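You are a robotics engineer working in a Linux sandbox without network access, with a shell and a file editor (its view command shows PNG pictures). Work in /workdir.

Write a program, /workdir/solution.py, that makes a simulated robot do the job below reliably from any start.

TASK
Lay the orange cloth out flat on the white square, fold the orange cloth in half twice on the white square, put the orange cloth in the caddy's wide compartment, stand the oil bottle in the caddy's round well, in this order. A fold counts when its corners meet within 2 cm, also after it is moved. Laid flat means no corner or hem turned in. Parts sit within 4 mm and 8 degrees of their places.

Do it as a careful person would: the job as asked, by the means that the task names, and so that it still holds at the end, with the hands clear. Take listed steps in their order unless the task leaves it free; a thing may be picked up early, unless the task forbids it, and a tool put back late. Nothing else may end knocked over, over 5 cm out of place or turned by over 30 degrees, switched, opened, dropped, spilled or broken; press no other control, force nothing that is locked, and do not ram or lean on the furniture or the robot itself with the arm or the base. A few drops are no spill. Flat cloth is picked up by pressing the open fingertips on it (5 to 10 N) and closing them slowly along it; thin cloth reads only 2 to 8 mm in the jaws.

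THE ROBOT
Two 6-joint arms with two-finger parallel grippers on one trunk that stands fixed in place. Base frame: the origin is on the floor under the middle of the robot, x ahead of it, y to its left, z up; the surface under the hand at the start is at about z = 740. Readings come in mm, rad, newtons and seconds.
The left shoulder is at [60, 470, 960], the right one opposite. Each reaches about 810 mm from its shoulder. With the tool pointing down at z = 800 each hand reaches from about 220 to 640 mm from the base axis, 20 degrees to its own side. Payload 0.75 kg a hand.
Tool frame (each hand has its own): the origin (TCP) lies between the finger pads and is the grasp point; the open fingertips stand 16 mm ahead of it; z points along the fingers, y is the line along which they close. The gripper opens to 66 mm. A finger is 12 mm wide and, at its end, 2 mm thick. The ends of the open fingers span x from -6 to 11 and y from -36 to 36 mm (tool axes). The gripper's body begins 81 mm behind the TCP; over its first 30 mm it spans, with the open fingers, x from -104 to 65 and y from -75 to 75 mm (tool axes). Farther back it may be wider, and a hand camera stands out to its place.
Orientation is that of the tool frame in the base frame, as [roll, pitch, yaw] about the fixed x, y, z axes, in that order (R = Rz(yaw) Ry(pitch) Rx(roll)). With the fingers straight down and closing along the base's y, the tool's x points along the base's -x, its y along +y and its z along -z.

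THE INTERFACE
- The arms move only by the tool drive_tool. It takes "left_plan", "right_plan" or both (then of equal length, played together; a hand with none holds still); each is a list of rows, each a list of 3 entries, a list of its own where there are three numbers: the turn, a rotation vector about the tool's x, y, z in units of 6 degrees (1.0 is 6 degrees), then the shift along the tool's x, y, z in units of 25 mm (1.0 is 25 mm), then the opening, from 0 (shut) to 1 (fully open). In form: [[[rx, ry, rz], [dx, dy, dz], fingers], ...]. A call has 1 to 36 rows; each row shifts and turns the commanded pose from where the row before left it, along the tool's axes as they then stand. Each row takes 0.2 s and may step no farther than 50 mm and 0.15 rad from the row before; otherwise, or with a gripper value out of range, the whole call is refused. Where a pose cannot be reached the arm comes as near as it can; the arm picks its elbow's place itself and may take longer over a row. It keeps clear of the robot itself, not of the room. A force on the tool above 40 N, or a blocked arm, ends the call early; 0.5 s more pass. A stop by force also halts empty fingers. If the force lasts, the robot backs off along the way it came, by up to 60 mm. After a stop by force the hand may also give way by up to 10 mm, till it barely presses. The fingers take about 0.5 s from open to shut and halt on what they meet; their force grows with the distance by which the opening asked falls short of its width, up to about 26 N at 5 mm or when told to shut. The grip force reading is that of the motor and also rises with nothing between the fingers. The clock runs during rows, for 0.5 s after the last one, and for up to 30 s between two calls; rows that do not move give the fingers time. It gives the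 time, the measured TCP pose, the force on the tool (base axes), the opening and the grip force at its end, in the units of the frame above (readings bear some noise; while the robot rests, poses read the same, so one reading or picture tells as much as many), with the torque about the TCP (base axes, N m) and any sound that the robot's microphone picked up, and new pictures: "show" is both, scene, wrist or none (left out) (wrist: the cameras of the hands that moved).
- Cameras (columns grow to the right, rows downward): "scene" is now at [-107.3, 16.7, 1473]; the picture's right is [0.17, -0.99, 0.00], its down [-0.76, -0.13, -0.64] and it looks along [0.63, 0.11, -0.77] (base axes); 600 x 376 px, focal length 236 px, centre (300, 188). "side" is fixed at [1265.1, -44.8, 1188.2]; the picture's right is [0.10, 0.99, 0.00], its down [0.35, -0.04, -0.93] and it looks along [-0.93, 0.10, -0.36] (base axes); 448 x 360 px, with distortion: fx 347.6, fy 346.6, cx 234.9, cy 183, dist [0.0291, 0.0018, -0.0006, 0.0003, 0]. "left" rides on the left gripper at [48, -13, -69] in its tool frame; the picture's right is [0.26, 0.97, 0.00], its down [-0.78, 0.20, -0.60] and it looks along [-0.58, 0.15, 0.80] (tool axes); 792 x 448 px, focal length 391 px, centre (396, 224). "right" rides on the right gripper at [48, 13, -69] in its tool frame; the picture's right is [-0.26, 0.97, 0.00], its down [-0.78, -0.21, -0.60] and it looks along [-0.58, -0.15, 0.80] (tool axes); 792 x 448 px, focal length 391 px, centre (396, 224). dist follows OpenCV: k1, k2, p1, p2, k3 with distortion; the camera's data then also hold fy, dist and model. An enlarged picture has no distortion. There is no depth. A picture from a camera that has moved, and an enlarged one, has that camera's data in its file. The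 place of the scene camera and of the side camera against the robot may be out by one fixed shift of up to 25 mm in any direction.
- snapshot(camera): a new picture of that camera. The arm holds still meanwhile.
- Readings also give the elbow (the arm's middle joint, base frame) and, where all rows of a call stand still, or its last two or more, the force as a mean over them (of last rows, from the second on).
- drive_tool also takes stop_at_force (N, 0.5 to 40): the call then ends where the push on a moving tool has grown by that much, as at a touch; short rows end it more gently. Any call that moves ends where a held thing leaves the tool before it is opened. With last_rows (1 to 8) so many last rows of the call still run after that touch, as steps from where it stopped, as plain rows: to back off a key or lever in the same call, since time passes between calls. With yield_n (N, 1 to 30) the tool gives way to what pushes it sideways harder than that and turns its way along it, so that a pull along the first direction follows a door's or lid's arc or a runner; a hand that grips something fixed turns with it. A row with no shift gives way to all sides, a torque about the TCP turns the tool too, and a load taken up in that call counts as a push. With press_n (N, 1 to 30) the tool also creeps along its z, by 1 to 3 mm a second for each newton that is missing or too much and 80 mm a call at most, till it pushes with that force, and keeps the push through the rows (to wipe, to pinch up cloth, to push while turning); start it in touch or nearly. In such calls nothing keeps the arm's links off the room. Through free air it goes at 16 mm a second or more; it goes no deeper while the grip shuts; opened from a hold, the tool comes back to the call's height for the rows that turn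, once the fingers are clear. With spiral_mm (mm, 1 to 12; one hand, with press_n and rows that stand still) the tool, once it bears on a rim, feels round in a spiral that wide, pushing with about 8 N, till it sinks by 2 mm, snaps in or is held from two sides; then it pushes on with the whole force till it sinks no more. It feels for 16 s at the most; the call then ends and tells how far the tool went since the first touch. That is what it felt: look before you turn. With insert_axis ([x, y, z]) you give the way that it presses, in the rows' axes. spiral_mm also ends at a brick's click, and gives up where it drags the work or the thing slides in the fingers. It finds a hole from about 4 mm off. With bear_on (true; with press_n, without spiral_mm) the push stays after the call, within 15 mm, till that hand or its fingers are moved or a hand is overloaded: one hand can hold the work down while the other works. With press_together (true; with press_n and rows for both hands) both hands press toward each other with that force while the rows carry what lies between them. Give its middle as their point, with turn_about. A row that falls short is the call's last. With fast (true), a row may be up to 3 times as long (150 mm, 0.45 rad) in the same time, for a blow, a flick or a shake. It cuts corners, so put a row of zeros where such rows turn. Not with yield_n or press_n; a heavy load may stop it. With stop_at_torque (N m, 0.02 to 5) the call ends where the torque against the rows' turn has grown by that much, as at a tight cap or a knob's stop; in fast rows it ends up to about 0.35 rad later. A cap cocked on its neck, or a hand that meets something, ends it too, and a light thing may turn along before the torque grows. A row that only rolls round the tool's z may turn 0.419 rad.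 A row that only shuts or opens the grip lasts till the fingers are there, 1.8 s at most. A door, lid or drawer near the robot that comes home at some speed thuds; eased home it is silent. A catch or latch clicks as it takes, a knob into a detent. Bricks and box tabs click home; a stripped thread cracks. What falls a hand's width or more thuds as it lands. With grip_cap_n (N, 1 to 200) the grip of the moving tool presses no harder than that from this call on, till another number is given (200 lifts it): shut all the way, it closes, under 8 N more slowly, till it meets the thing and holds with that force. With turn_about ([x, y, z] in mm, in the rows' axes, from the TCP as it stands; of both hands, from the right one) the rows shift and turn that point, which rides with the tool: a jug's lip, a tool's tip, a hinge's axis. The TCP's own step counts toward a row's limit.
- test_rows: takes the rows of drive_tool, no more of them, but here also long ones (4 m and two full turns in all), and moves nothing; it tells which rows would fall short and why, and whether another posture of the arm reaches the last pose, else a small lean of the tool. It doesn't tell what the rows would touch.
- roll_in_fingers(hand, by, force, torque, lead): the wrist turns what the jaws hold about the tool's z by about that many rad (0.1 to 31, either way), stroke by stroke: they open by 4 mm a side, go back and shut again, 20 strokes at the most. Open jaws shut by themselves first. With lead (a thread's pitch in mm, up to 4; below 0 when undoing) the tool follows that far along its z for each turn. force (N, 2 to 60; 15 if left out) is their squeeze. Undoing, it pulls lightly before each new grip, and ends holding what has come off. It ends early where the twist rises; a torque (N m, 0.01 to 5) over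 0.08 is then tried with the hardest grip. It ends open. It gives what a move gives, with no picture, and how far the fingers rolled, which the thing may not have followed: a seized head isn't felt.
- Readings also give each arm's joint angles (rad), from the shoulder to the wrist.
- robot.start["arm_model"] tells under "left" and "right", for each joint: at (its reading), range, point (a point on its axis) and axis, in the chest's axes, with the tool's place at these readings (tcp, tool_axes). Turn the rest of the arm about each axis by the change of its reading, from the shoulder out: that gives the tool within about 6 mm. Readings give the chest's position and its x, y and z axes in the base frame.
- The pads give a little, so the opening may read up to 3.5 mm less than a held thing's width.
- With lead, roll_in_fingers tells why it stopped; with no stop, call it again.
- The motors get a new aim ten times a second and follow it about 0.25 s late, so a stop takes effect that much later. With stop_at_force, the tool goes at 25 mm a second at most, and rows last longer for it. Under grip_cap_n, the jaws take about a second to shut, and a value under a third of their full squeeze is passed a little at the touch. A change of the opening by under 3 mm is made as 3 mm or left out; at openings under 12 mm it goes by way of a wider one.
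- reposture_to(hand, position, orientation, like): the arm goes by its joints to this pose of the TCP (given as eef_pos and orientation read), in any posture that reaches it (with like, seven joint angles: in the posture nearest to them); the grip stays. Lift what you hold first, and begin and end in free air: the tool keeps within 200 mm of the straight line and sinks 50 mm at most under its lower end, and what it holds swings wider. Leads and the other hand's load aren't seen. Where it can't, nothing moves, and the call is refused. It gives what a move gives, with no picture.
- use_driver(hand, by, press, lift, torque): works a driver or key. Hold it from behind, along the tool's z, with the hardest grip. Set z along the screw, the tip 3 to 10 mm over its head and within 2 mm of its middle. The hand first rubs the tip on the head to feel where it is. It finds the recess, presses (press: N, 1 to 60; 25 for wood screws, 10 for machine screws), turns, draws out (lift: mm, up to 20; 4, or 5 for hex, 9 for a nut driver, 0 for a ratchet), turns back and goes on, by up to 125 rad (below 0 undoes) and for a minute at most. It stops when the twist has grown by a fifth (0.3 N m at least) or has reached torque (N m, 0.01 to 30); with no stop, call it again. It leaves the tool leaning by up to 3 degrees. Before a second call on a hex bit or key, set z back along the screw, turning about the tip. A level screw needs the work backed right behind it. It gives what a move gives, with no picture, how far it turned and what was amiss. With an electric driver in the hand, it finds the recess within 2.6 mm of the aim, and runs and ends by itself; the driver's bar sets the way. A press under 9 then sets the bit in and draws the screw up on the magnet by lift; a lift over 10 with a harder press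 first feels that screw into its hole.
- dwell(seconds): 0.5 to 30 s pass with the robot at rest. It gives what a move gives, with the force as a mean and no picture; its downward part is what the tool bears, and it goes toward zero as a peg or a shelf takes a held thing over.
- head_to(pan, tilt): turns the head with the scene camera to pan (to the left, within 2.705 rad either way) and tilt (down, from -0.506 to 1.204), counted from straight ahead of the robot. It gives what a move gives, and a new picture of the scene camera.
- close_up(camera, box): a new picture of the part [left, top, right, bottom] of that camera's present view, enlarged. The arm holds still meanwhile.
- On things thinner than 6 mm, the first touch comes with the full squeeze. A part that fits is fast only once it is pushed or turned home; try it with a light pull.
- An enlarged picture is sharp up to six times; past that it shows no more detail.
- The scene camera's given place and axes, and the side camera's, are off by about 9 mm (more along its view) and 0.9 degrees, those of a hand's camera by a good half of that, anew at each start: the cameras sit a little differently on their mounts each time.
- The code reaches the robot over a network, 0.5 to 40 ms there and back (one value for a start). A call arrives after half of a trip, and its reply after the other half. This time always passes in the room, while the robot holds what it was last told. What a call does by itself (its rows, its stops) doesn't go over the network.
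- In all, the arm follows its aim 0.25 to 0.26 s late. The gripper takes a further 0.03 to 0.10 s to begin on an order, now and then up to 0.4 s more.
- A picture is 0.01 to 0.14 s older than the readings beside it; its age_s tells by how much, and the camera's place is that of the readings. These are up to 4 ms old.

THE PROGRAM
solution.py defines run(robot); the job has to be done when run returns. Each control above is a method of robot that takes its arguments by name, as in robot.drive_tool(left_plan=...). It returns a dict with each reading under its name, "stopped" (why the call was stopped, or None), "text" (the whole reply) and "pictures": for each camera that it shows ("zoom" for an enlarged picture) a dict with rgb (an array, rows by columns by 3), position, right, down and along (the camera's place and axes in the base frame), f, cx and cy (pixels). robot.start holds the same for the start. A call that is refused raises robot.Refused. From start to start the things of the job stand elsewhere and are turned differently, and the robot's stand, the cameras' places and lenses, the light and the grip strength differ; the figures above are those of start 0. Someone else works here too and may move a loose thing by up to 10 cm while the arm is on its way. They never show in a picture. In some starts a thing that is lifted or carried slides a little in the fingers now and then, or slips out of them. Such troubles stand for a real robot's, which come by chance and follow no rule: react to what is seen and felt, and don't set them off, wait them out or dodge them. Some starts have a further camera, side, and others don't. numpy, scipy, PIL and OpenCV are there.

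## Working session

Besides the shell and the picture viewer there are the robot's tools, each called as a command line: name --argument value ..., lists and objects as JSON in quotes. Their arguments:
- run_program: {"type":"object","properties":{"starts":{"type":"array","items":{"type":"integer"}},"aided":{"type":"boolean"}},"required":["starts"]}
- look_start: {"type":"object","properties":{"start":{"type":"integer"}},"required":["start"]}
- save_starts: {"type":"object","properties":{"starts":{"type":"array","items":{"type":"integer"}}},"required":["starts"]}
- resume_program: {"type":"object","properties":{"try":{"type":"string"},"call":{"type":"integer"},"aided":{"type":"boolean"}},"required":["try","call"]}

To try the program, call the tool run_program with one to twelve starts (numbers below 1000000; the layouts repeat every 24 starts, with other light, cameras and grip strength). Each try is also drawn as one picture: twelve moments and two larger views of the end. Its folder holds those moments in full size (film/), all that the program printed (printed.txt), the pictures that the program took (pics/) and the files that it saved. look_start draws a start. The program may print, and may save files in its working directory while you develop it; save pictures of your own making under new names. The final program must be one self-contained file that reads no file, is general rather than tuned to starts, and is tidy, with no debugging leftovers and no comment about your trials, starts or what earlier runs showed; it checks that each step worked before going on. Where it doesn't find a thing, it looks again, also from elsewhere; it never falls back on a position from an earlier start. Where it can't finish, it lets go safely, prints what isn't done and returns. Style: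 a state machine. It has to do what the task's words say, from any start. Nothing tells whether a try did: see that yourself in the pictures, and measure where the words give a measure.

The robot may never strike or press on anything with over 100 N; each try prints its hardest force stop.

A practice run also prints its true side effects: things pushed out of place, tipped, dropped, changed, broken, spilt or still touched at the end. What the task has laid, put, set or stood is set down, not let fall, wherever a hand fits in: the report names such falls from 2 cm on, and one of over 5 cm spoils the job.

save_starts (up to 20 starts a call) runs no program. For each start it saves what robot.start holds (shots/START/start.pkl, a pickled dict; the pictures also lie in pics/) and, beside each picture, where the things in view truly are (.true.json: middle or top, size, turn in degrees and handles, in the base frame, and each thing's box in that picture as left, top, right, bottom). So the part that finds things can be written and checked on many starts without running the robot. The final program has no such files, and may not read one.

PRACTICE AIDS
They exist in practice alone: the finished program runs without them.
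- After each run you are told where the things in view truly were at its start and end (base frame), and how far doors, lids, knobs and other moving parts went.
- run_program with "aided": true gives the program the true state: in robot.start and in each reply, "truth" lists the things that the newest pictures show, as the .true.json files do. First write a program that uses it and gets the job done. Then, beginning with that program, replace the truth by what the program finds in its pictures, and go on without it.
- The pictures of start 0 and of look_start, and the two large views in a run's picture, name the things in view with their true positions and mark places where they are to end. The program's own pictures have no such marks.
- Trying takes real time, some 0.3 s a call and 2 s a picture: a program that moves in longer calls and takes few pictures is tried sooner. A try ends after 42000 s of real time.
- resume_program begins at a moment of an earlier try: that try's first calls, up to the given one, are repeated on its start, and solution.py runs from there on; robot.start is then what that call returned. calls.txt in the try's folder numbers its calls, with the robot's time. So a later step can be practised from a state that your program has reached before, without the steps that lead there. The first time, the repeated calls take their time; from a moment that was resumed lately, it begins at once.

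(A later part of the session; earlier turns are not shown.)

View /workdir/pics/m.png

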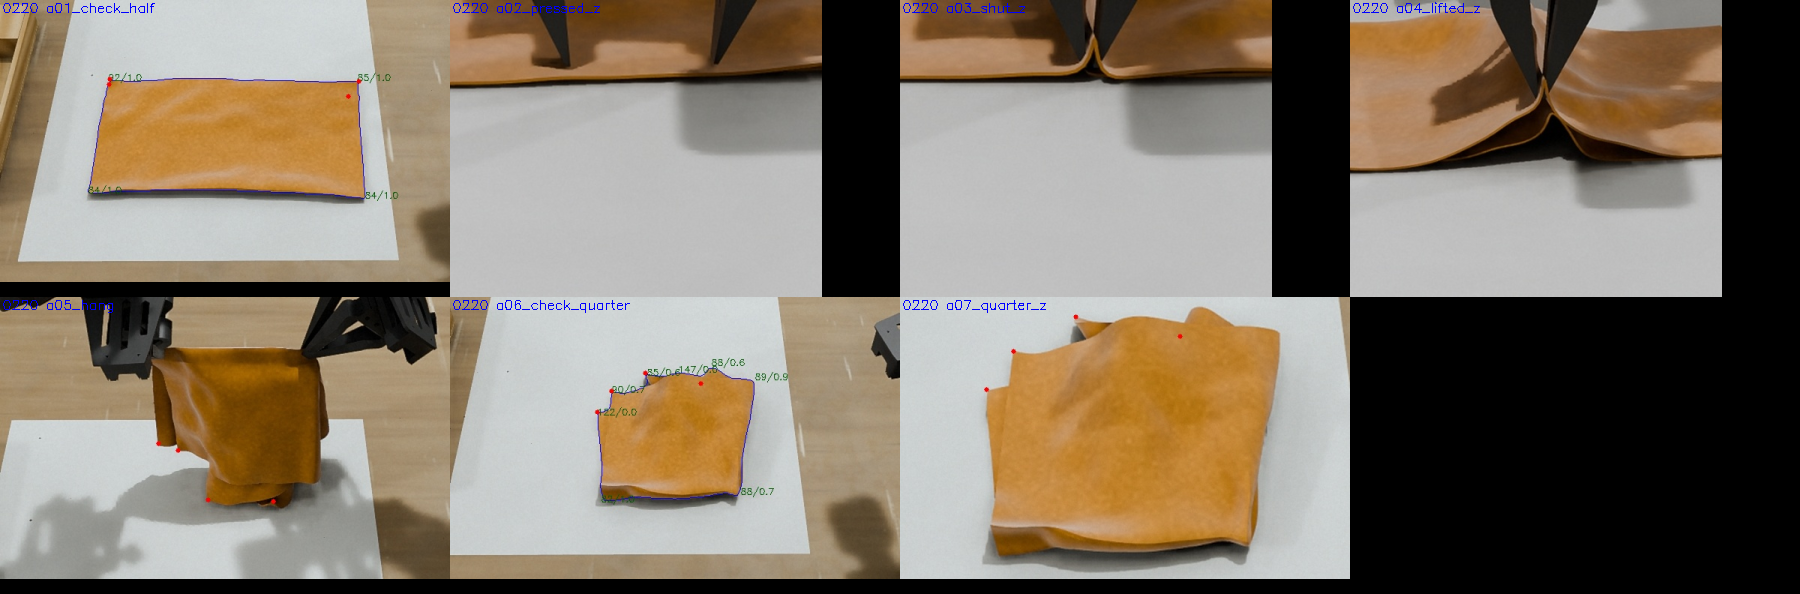

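```bash
cd /workdir; ls; wc -l src/*.py
```

```text
__pycache__
an1.py
an10.py
an11.py
an12.py
an13.py
an14.py
an15.py
an16.py
an2.py
an3.py
an4.py
an5.py
an6.py
an7.py
an8.py
an9.py
build.sh
lib.py
mk.sh
mont.py
ms.sh
old
pics
runs
shots
sl.sh
solution.py
src
start0
sur
t1.py
t2.py
vz.py
zs.sh
   312 src/base.py
   135 src/cloth.py
    19 src/e1.py
    36 src/e2.py
    80 src/e3.py
    93 src/e4.py
    25 src/exp_common.py
    14 src/grip.py
   205 src/handling.py
   111 src/job_bottle.py
   156 src/job_flat.py
   105 src/job_fold.py
   101 src/job_look.py
    51 src/r10.py
    33 src/r11.py
    22 src/r12.py
    19 src/r13.py
    33 src/r14.py
    11 src/r15.py
     7 src/r16.py
     2 src/r17.py
    63 src/r3.py
    85 src/r4.py
    47 src/r5.py
    31 src/r6.py
    72 src/r7.py
    24 src/r8.py
    18 src/r9.py
    79 src/things.py
   231 src/vision.py
    69 src/x1.py
  2289 total
```

```bash
cd /workdir; cat src/base.py src/handling.py src/grip.py
```

```text
"""Lay a cloth flat, fold it twice, put it in a caddy and stand a bottle in the caddy's well.

Lengths are in mm and angles in rad, in the base frame. A pose is (tip, axes): the point between
the fingertips and the tool's axes as columns.
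"""
import collections
import copy
import re

import cv2
import numpy as np
from scipy import ndimage, optimize
from scipy.spatial.transform import Rotation

HANDS = ("left", "right")
SIDE = {"left": 1.0, "right": -1.0}
OTHER = {"left": "right", "right": "left"}
SHOULDER = {hand: np.array([60.0, 470.0 * SIDE[hand], 960.0]) for hand in HANDS}
UPPER_ARM, FOREARM, WRIST_TO_TIP, TCP_TO_TIP = 305.9, 300.0, 216.0, 16.0
WRIST_REACH = 586.0
LOWEST_ELBOW = (302.0, 47.0)
FRICTION = np.array([1.5, 3.3, 5.9, 3.2, 2.8, 3.1]) / 1000
LOADED_FRICTION = np.array([0.0, 9.7, 0.0, 0.0, 0.0, 0.0]) / 1000
SAG = np.array([0.0, 20.2, 12.9, 0.0, 0.0, 0.0]) / 1000
REVERSAL = np.array([1.0, 3.0, 3.0, 3.0, 3.0, 3.0]) / 1000
FULL_OPEN = 66.0
FINGER_CORNERS = np.array([[8.3, -33.8, 0.0], [8.3, 33.8, 0.0]])
STAND_FRONT, STAND_TOP = 208.0, 833.0
UP = np.array([0.0, 0.0, 1.0])

TABLE = 740.0
TABLE_FRONT, TABLE_RIGHT = 300.0, 550.0  # from the middle of the white square
SQUARE = 380.0
CLOTH = 300.0
CADDY_TOP, CADDY_FLOOR = TABLE + 40.0, TABLE + 6.0
COMPARTMENT = np.array([196.0, 190.0])
WELL, WELL_TO_COMPARTMENT = 41.5, 126.5
BOTTLE, BOTTLE_HEIGHT, CAP, CAP_HEIGHT = 40.0, 114.0, 23.5, 16.0


# ---------------------------------------------------------------- geometry

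def norm(v):
    return float(np.linalg.norm(v))


def unit(v):
    return np.asarray(v, float) / (norm(v) + 1e-12)


def heading(angle):
    return np.array([np.cos(angle), np.sin(angle)])


def bearing(v):
    return float(np.arctan2(v[1], v[0]))


def wrapped(angle, period=2 * np.pi):
    return (angle + period / 2) % period - period / 2


def cross2(a, b):
    return a[..., 0] * b[..., 1] - a[..., 1] * b[..., 0]


def turned(points, angle):
    c, s = np.cos(angle), np.sin(angle)
    return np.asarray(points, float) @ np.array([[c, s], [-s, c]])


def raised(points, z):
    points = np.asarray(points, float)[..., :2]
    return np.concatenate([points, np.full_like(points[..., :1], z)], -1)


def rectangle(middle, size, yaw=0.0):
    return middle[:2] + turned(np.array([[-0.5, -0.5], [0.5, -0.5], [0.5, 0.5], [-0.5, 0.5]]) * size, yaw)


def spin(vector):
    return cv2.Rodrigues(np.asarray(vector, float))[0]


def attitude(yaw=0.0, tilt=0.0):
    """Tool axes with the fingers down, leaning by tilt toward the heading yaw; the jaws close level."""
    return spin(UP * yaw) @ spin([0.0, -tilt, 0.0]) @ np.diag([-1.0, 1.0, -1.0])


# ---------------------------------------------------------------- the arms

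def radial(hand, point):
    return bearing(np.asarray(point)[:2] - SHOULDER[hand][:2])


def extension(hand, tip, axes):
    """How far the arm is stretched; low poses count for more, since the elbow stays above the shoulder."""
    wrist = tip - WRIST_TO_TIP * axes[:, 2] - SHOULDER[hand]
    from_elbow = np.hypot(max(norm(wrist[:2]) - LOWEST_ELBOW[0], 0.0), min(wrist[2] - LOWEST_ELBOW[1], 0.0))
    return max(norm(wrist), WRIST_REACH + from_elbow - (FOREARM - 8.0))


def joint_lines(hand, tip, axes):
    """A point on each joint's axis, and the axis, with the elbow up."""
    shoulder, wrist = SHOULDER[hand], tip - WRIST_TO_TIP * axes[:, 2]
    along, length = unit(wrist - shoulder), norm(wrist - shoulder)
    across = unit(np.cross(UP, along))
    foot = (UPPER_ARM ** 2 - FOREARM ** 2 + length ** 2) / (2 * length)
    elbow = shoulder + foot * along + np.sqrt(max(UPPER_ARM ** 2 - foot ** 2, 0.0)) * np.cross(along, across)
    forearm = unit(wrist - elbow)
    return ([shoulder, shoulder, elbow, wrist, wrist, wrist],
            [UP, across, across, forearm, unit(np.cross(forearm, axes[:, 2])), axes[:, 2]])


def wrist_bend(hand, tip, axes):
    """How far the tool is bent down from the forearm's line; at zero the wrist locks."""
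    _, lines = joint_lines(hand, tip, axes)
    return float(np.arctan2(np.cross(lines[3], axes[:, 2]) @ lines[1], lines[3] @ axes[:, 2]))


def wrist_roll(hand, tip, axes):
    """The angle of the last joint, which can't pass half a turn."""
    bend = joint_lines(hand, tip, axes)[1][4]
    return float(np.arctan2(np.cross(axes[:, 1], bend) @ axes[:, 2], bend @ axes[:, 1]))


def swing_and_twist(hand, before, after):
    """The swing of the tool's z and the twist about it from one pose to another, the way round that the wrist can go."""
    normal = np.cross(before[1][:, 2], after[1][:, 2])
    swing = unit(normal) * np.arctan2(norm(normal), before[1][:, 2] @ after[1][:, 2])
    swung = spin(swing) @ before[1]
    twist = bearing(swung.T @ after[1][:, 0])
    roll = wrist_roll(hand, *before)
    roll += wrapped(wrist_roll(hand, after[0], swung) - roll) - twist
    return swing, twist + 2 * np.pi * np.round(roll / (2 * np.pi))


def displaced(lines, offsets, tip, axes):
    """The pose after each joint has turned by its offset."""
    for point, axis, angle in list(zip(*lines, offsets))[::-1]:
        turn = spin(axis * angle)
        tip, axes = point + turn @ (tip - point), turn @ axes
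    return tip, axes


def within_reach(hand, tip, axes):
    """The axes, leant away from the shoulder or toward it just as far as the arm needs."""
    across = raised(heading(radial(hand, tip) + np.pi / 2), 0.0)
    for _ in range(180):
        if extension(hand, tip, axes) <= WRIST_REACH:
            break
        axes = spin(-0.01 * across) @ axes
    for _ in range(90):
        back = spin(0.01 * across) @ axes
        if wrist_bend(hand, tip, axes) >= 0.3 or extension(hand, tip, back) > WRIST_REACH:
            break
        axes = back
    return axes


def lean_from(partner, place, yaw):
    """The tilt that keeps a hand's body clear of the other hand."""
    if partner is None:
        return 0.0
    toward = partner[:2] - place[:2]
    return float(heading(yaw) @ unit(toward) * np.interp(norm(toward), [220.0, 310.0], [0.45, 0.0]))


def level_attitude(hand, tip, yaw, partner=None):
    """The most upright (yaw, tilt) with level jaws, as near to yaw as the arm reaches; or None."""
    outward = radial(hand, tip)
    wanted = wrapped(yaw - outward, np.pi)
    for share in np.linspace(1.0, 0.0, 11):
        swing = wanted * share
        for tilt in np.arange(max(0.0, lean_from(partner, tip, outward + swing)), 0.81, 0.02):
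            if extension(hand, tip, attitude(outward + swing, tilt)) <= WRIST_REACH - 3:
                if abs(np.sin(swing)) * np.sin(tilt) < 0.3:
                    return outward + swing, tilt
                break
    return None


def joint_turns(lines, before, after):
    """How far each joint turns on a short way between two poses."""
    effect = np.array([np.append(np.cross(axis, after[0] - point), 200 * axis) for point, axis in zip(*lines)]).T
    change = np.append(after[0] - before[0], 200 * Rotation.from_matrix(after[1] @ before[1].T).as_rotvec())
    return np.linalg.solve(effect.T @ effect + 25 * np.eye(6), effect.T @ change)


def joint_lag(lines, tip, axes, trend):
    """How far each joint rests from its command, by weight and by friction against its trend (-1 to 1)."""
    load = np.array([axis @ np.cross(tip - 120 * axes[:, 2] - point, -UP) for point, axis in zip(*lines)]) / 500
    return SAG * load - trend * (FRICTION + LOADED_FRICTION * load)


class Arms:
    """Drives both hands to true poses, allowing for the joints' offsets, sag and friction."""

    def __init__(self, robot):
        self.robot = robot
        self.last = robot.start
        self.offsets = {hand: np.zeros(6) for hand in HANDS}
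        self.trend = {hand: np.zeros(6) for hand in HANDS}
        self.opening = {hand: self.width(hand) if self.width(hand) > 12 else 0.0 for hand in HANDS}
        self.sent, self.aims = {}, {}
        for hand in HANDS:
            self.take_over(hand)

    def take_over(self, hand):
        """Rows are relative to the robot's own command; this makes that command known."""
        self.sent[hand], self.aims[hand] = self.reading(hand), self.pose(hand)
        try:
            self.last = self.robot.reposture_to(hand=hand, position=self.last[hand + "_eef_pos"],
                                                orientation=self.last[hand + "_orientation"],
                                                like=self.last[hand + "_joint angles"])
        except self.robot.Refused:
            pass

    def reading(self, hand):
        axes = Rotation.from_euler("xyz", self.last[hand + "_orientation"]).as_matrix()
        return np.array(self.last[hand + "_eef_pos"]) + TCP_TO_TIP * axes[:, 2], axes

    def pose(self, hand):
        reading = self.reading(hand)
        return displaced(joint_lines(hand, *reading), self.offsets[hand], *reading)

    def aim(self, hand):
        return self.aims[hand]

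    def miss(self, hand):
        return self.pose(hand)[0] - self.aims[hand][0]

    def width(self, hand):
        return self.last[hand + "_grip_width"]

    def rows(self, hand, track):
        """The rows for a track, the command and trend that they end with, and whether they fell behind."""
        rows, behind = [], False
        (tip, axes), before, trend = self.sent[hand], self.aims[hand], self.trend[hand]
        for *wanted, opening in track:
            lines = joint_lines(hand, *wanted)
            trend = np.clip(trend + joint_turns(lines, before, wanted) / REVERSAL, -1, 1)
            new_tip, new_axes = displaced(lines, -self.offsets[hand] - joint_lag(lines, *wanted, trend), *wanted)
            shift = axes.T @ (new_tip - TCP_TO_TIP * new_axes[:, 2] - tip + TCP_TO_TIP * axes[:, 2])
            turn = Rotation.from_matrix(axes.T @ new_axes).as_rotvec()
            behind = norm(shift) > 50.0 or norm(turn) > 0.152
            shift = shift * min(1.0, 49.5 / (norm(shift) + 1e-9)) * (norm(shift) > 0.02)
            turn = turn * min(1.0, 0.148 / (norm(turn) + 1e-9)) * (norm(turn) > 1e-4)
            rows.append([(np.degrees(turn) / 6).tolist(), (shift / 25).tolist(),
                         float(np.clip(opening / FULL_OPEN, 0, 1))])
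            new_axes = axes @ spin(turn)
            tip, axes = tip + axes @ shift + TCP_TO_TIP * (new_axes[:, 2] - axes[:, 2]), new_axes
            before = wanted
        return rows, (tip, axes), trend, behind

    def play(self, tracks, through_slips=True, **options):
        """Plays a (tip, axes, opening) for each row and hand. False if something cut it short.

        Thin cloth that settles in the jaws reads like a slip, so the caller checks whether it is really gone.
        """
        count = len(next(iter(tracks.values())))
        first, spare = 0, 3
        while first < count:
            plans = {hand: self.rows(hand, track[first:first + 36]) for hand, track in tracks.items()}
            if spare and count - first < 36 and any(plan[3] for plan in plans.values()):
                tracks = {hand: track + track[-1:] for hand, track in tracks.items()}
                count, spare = count + 1, spare - 1
                continue
            self.last = self.robot.drive_tool(**{hand + "_plan": plans[hand][0] for hand in plans}, **options)
            stopped = self.last["stopped"] or ""
            cut = bool(stopped) or "out of reach" in self.last["text"]
            for hand, (rows, end, trend, _) in plans.items():
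                self.opening[hand] = rows[-1][2] * FULL_OPEN
                if stopped:
                    self.sent[hand], self.aims[hand] = self.reading(hand), self.pose(hand)
                elif cut:
                    self.take_over(hand)
                else:
                    self.sent[hand], self.trend[hand] = end, trend
                    self.aims[hand] = tracks[hand][first + len(rows) - 1][:2]
            slip = re.search(r"row (\d+).*left the tool", stopped)
            if cut and not (slip and through_slips):
                return False
            first += int(slip.group(1)) if slip else 36
        return True

    def move(self, paths, speed=220.0, **options):
        """Moves hands together through equally many waypoints (tip, axes, opening); None keeps a value."""
        now = {hand: (*self.aim(hand), self.opening[hand]) for hand in paths}
        tracks = {hand: [] for hand in paths}
        for points in zip(*paths.values()):
            goals, turns, count = {}, {}, 1.0
            for hand, point in zip(paths, points):
                tip, axes, opening = (old if new is None else new
                                      for old, new in zip(now[hand], (*point, None, None)))
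                goals[hand] = (tip, within_reach(hand, tip, axes), opening)
                turns[hand] = swing_and_twist(hand, now[hand][:2], goals[hand][:2])
                count = max(count, norm(tip - now[hand][0]) / (0.2 * speed), norm(np.append(*turns[hand])) / 0.135)
            for share in np.linspace(0, 1, int(np.ceil(count - 1e-6)) + 1)[1:]:
                for hand in paths:
                    tip = now[hand][0] + share * (goals[hand][0] - now[hand][0])
                    swing, twist = turns[hand]
                    axes = within_reach(hand, tip, spin(share * swing) @ now[hand][1] @ spin(share * twist * UP))
                    opening = goals[hand][2]
                    if opening > 12:
                        opening = max(12.0, now[hand][2] + share * (opening - now[hand][2]))
                    tracks[hand].append((tip, axes, opening))
            now = goals
        return self.play(tracks, **options)

    def rest(self, hands, rows=1, **options):
        return self.play({hand: [(*self.aim(hand), self.opening[hand])] * rows for hand in hands}, **options)


# ---------------------------------------------------------------- handling cloth

CREEP = 0.15 * UP  # a row that doesn't move at all would wait for the fingers


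class Pinch:
    """Where a hand is to pinch: the outer finger's spot, the way from it to the inner finger, and the opening.

    The inner finger stays put while the jaws shut, unless the pinch is centred. Partner is the other hand's place,
    and thickness is what the jaws read at least when they have a good hold.
    """

    def __init__(self, hand, outer, inward, opening, centred=False, partner=None, stance=None, thickness=1.45):
        self.hand, self.opening, self.centred, self.thickness = hand, opening, centred, thickness
        self.middle = outer + unit(inward) * opening / 2
        outward = heading(radial(hand, self.middle))
        utmost = self.middle + outward * (6.0 + max(0.0, outward @ unit(inward)) * opening / 2 * (not centred))
        self.stance = stance or level_attitude(hand, raised(utmost, TABLE), bearing(inward) + np.pi / 2, partner)
        if self.middle[0] < STAND_FRONT + 7 + 0.1 * abs(self.middle[1] - SHOULDER[hand][1]):
            self.stance = None
        if self.stance:
            self.yaw, self.tilt = self.stance
            self.axes = attitude(self.yaw, self.tilt)
            self.sign = np.sign(self.axes[:2, 1] @ inward)
            self.line = self.sign * self.axes[:2, 1]
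            self.askew = abs(float(cross2(self.line, unit(inward))))

    @classmethod
    def at_tip(cls, hand, tip, partner=None, opening=30.0):
        """A small bite of a tip, along its middle line; a larger one would crease it for good."""
        return cls(hand, tip.place - 2.0 * tip.inward, tip.inward, opening, partner=partner)

    @classmethod
    def along_hem(cls, hand, place, along, inside, inset, opening, centred=False):
        """A pleat across a hem, with both fingers on the cloth even where the jaws can't be set parallel to it."""
        across = turned(unit(along), np.pi / 2)
        across *= np.sign(across @ inside)
        pinch = cls(hand, place - opening / 2 * unit(along) + inset * across, along, opening, centred)
        if pinch.stance:
            pinch.middle = pinch.middle + across * max(0.0, pinch.askew * opening / 2 - 2.0)
        return pinch

    def touch(self):
        """The tool's tip when the fingers touch down."""
        pad = min(9.0, 2.5 + 20 * self.tilt)
        return raised(self.middle - pad * self.axes[:2, 0], touch_height(self.axes))

    def widen(self, more):
        self.opening += more
        if not self.centred:
            self.middle = self.middle + self.line * (more / 2 + 3.0)


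def touch_height(axes):
    return TABLE + 0.5 + 9.0 * norm(axes[:2, 2])


class Handler:
    """The hands' moves with the cloth."""

    def __init__(self, arms):
        self.arms = arms
        self.held = {}

    def holds(self, *hands):
        return all(hand in self.held and 0.7 < self.arms.width(hand) < 14 for hand in hands)

    def hover(self, spots):
        """Steers the tips till they stand right above their spots. Gives the aims that this took."""
        aims = dict(spots)
        for _ in range(3):
            self.arms.move({hand: [(aim + 7 * UP,)] for hand, aim in aims.items()}, speed=60)
            off = {hand: raised(self.arms.pose(hand)[0] - spot, 0.0) for hand, spot in spots.items()}
            if max(map(norm, off.values())) < 0.9:
                break
            aims = {hand: aims[hand] - 0.8 * np.clip(off[hand], -6, 6) for hand in spots}
        return aims

    def press_on(self, spots, depth=4.5):
        """From just above, presses each tip on its spot with about 10 N; the arm would let it slide outward."""
        arms = self.arms
        push = {hand: raised(-0.7 * heading(radial(hand, spot)), -1.0) for hand, spot in spots.items()}
        arms.move({hand: [(spot + UP,), (spot + depth * push[hand],)] for hand, spot in spots.items()}, speed=60)
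        short = {hand: np.clip(depth - arms.miss(hand)[2], -4, 4) for hand in spots}
        if max(map(abs, short.values())) > 2.0:
            arms.move({hand: [(arms.aim(hand)[0] + short[hand] * push[hand],)] for hand in spots})

    def shut_on(self, pinches):
        spots = {p.hand: p.touch() for p in pinches}
        self.press_on(self.hover(spots) if pinches[0].centred else spots)
        tracks = {}
        for p in pinches:
            tip, axes = self.arms.aim(p.hand)
            slide = 0.0 if p.centred else p.sign / 2
            tracks[p.hand] = [(tip + slide * (p.opening - width) * axes[:, 1] - CREEP * row, axes, width)
                              for row, width in enumerate((*np.linspace(p.opening, 13.0, 6)[1:], 0.0, 0.0), 1)]
            self.held[p.hand] = p
        self.arms.play(tracks)

    def pinch(self, pinches, from_side=0.0):
        """Presses the open fingertips on the cloth and shuts them. True if every hand then holds some."""
        arms = self.arms
        if not arms.move({p.hand: [(p.touch() + [0, SIDE[p.hand] * from_side, 80], p.axes, p.opening),
                                   (p.touch() + 40 * UP,), (p.touch() + 12 * UP,)] for p in pinches}):
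            return False
        self.shut_on(pinches)
        missed = [p for p in pinches if arms.width(p.hand) < p.thickness]
        if missed:
            for p in missed:
                p.widen(10.0)
            arms.move({p.hand: [(arms.aim(p.hand)[0] + 4 * UP, None, 20.0), (arms.aim(p.hand)[0] + 5 * UP, None, p.opening),
                                (arms.aim(p.hand)[0] + 24 * UP,), (p.touch() + 16 * UP,)] for p in missed})
            self.shut_on(missed)
        return self.holds(*(p.hand for p in pinches))

    def let_go(self, hands, sweep=(0.0, 0.0), floor=TABLE):
        """Opens the jaws close above the floor and lifts them; a sweep lays over the flap that stood in them."""
        arms, paths = self.arms, {}
        high = [hand for hand in hands if self.holds(hand) and arms.aim(hand)[0][2] > floor + 25]
        if high:
            arms.move({hand: [(raised(arms.aim(hand)[0], floor + 18),)] for hand in high}, speed=120)
        for hand in hands:
            tip = arms.aim(hand)[0]
            away = tip + raised(sweep, 0.0)
            paths[hand] = [(tip + CREEP, None, 16.0), (tip + 2 * CREEP, None, 16.0 if any(sweep) else 36.0),
                           (tip + 3 * CREEP,), (away + 4 * CREEP,), (away + 45 * UP,)]
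            self.held.pop(hand, None)
        arms.move(paths, speed=110)

    def drag(self, strokes):
        """Presses the fingertips on the cloth and slides it: (from, to) for each hand. False if out of reach."""
        stances = {hand: level_attitude(hand, raised(max(ends, key=lambda p: norm(p - SHOULDER[hand][:2])), TABLE),
                                        radial(hand, ends[1]), strokes[OTHER[hand]][1]) for hand, ends in strokes.items()}
        if not all(stances.values()):
            return False
        arms = self.arms
        axes = {hand: attitude(*stance) for hand, stance in stances.items()}
        spots = {hand: raised(strokes[hand][0], touch_height(axes[hand])) for hand in strokes}
        if not arms.move({hand: [(spot + 70 * UP, axes[hand], 16.0), (spot + 12 * UP,)] for hand, spot in spots.items()}):
            return False
        self.press_on(spots)
        arms.move({hand: [(arms.aim(hand)[0] + raised(end - start, 0.0),)] for hand, (start, end) in strokes.items()}, speed=70)
        arms.move({hand: [(arms.aim(hand)[0] + 45 * UP,)] for hand in strokes}, speed=110)
        return True

    @staticmethod
    def trail(length, travel, slack=20.0, last=6.0):
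        """(distance, height) of a hand that lays hanging cloth down: level at first, so that its end trails."""
        laid = min(25 + slack, 0.3 * length)
        return [(0.0, length + slack), (travel - length + laid - 10, length - laid), (travel - 25, last + 12), (travel, last)]

    def lay_kite(self, start, end):
        """Hangs the cloth from the right hand and draws it out on the table. True if the hand still holds it."""
        arms = self.arms
        tip, upright = arms.aim("right")[0], attitude(bearing(end - start) + np.pi / 2)
        arms.move({"right": [(raised(tip[:2] + 25 * self.held["right"].line, TABLE + 90),)]})
        if self.holds("right"):
            arms.move({"right": [(raised((tip[:2] + start) / 2, TABLE + 380), upright), (raised(start, TABLE + 445), upright)]})
            self.put_down({"right": [(raised(start + gone * unit(end - start), TABLE + height), upright)
                                     for gone, height in self.trail(392.0, norm(end - start), 32.0, 14.0)]})
        return self.holds("right")

    def put_down(self, paths, speed=200.0):
        self.arms.move(paths, speed=speed)

    def lay(self, start, end, length, span, ease=16.0, keep_tilts=False):
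        """Both hands lift the cloth till it hangs by this length, stretch it across the way and lay it from start to end.

        True if both hands still hold it.
        """
        arms = self.arms
        tips = {hand: arms.pose(hand)[0][:2] for hand in HANDS}
        middle, line = (tips["left"] + tips["right"]) / 2, tips["left"] - tips["right"]
        turn = wrapped(np.pi / 2 - bearing(line))
        yaws = {hand: radial(hand, tips[hand]) + wrapped(bearing(arms.aim(hand)[1][:2, 1]) - np.pi / 2 - radial(hand, tips[hand]))
                for hand in HANDS}

        def waypoint(hand, place, height, share, width):
            half = SIDE[hand] * width / 2 * heading(bearing(line) + share * turn)
            tip = raised(place + half, TABLE + height)
            yaw = np.clip(yaws[hand] + share * turn, radial(hand, tip) - 2.6, radial(hand, tip) + 2.6)
            return tip, attitude(yaw, self.held[hand].tilt if keep_tilts else lean_from(place - half, tip, yaw))

        arms.move({hand: [(raised(tips[hand] - SIDE[hand] * ease / 2 * unit(line), TABLE + 45),)] for hand in HANDS})
        if not self.holds(*HANDS):
            return False
        lift, down = {}, {}
        for hand in HANDS:
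            lift[hand] = [waypoint(hand, middle + share * (start - middle), np.interp(share, [0.0, 0.8], [90.0, length + 35]),
                                   share, norm(line) - ease) for share in np.linspace(0, 1, 6)]
            lift[hand].append(waypoint(hand, start, length + 35, 1.0, span))
            down[hand] = [waypoint(hand, start + gone * unit(end - start), height, 1.0, span)
                          for gone, height in self.trail(length, norm(end - start))]
            tip, axes = down[hand][-1]
            yaw = bearing(axes[:2, 1]) - np.pi / 2
            if extension(hand, tip, axes) > WRIST_REACH and not keep_tilts:
                stance = level_attitude(hand, raised(tip, TABLE), yaw)
                if stance:
                    axes = attitude(*stance) @ spin(np.pi * UP * (abs(wrapped(stance[0] - yaw)) > np.pi / 2))
            down[hand][-2:] = [(tip + 9 * norm(axes[:2, 2]) * UP, axes) for tip, _ in down[hand][-2:]]
        arms.move(lift)
        self.put_down(down)
        return self.holds(*HANDS)


class BottleGrip:
    """Where the bottle's foot is in the tool frame, and how the hand's camera corrects the well's place."""

    def __init__(self, offset, tilt, well_error):
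        self.offset, self.tilt, self.well_error = offset, tilt, well_error

    def foot(self, tip, axes):
        return tip + axes @ self.offset

    def pose(self, foot, lean):
        axes = attitude(radial("left", foot), self.tilt + lean)
        return foot - axes @ self.offset, axes
```

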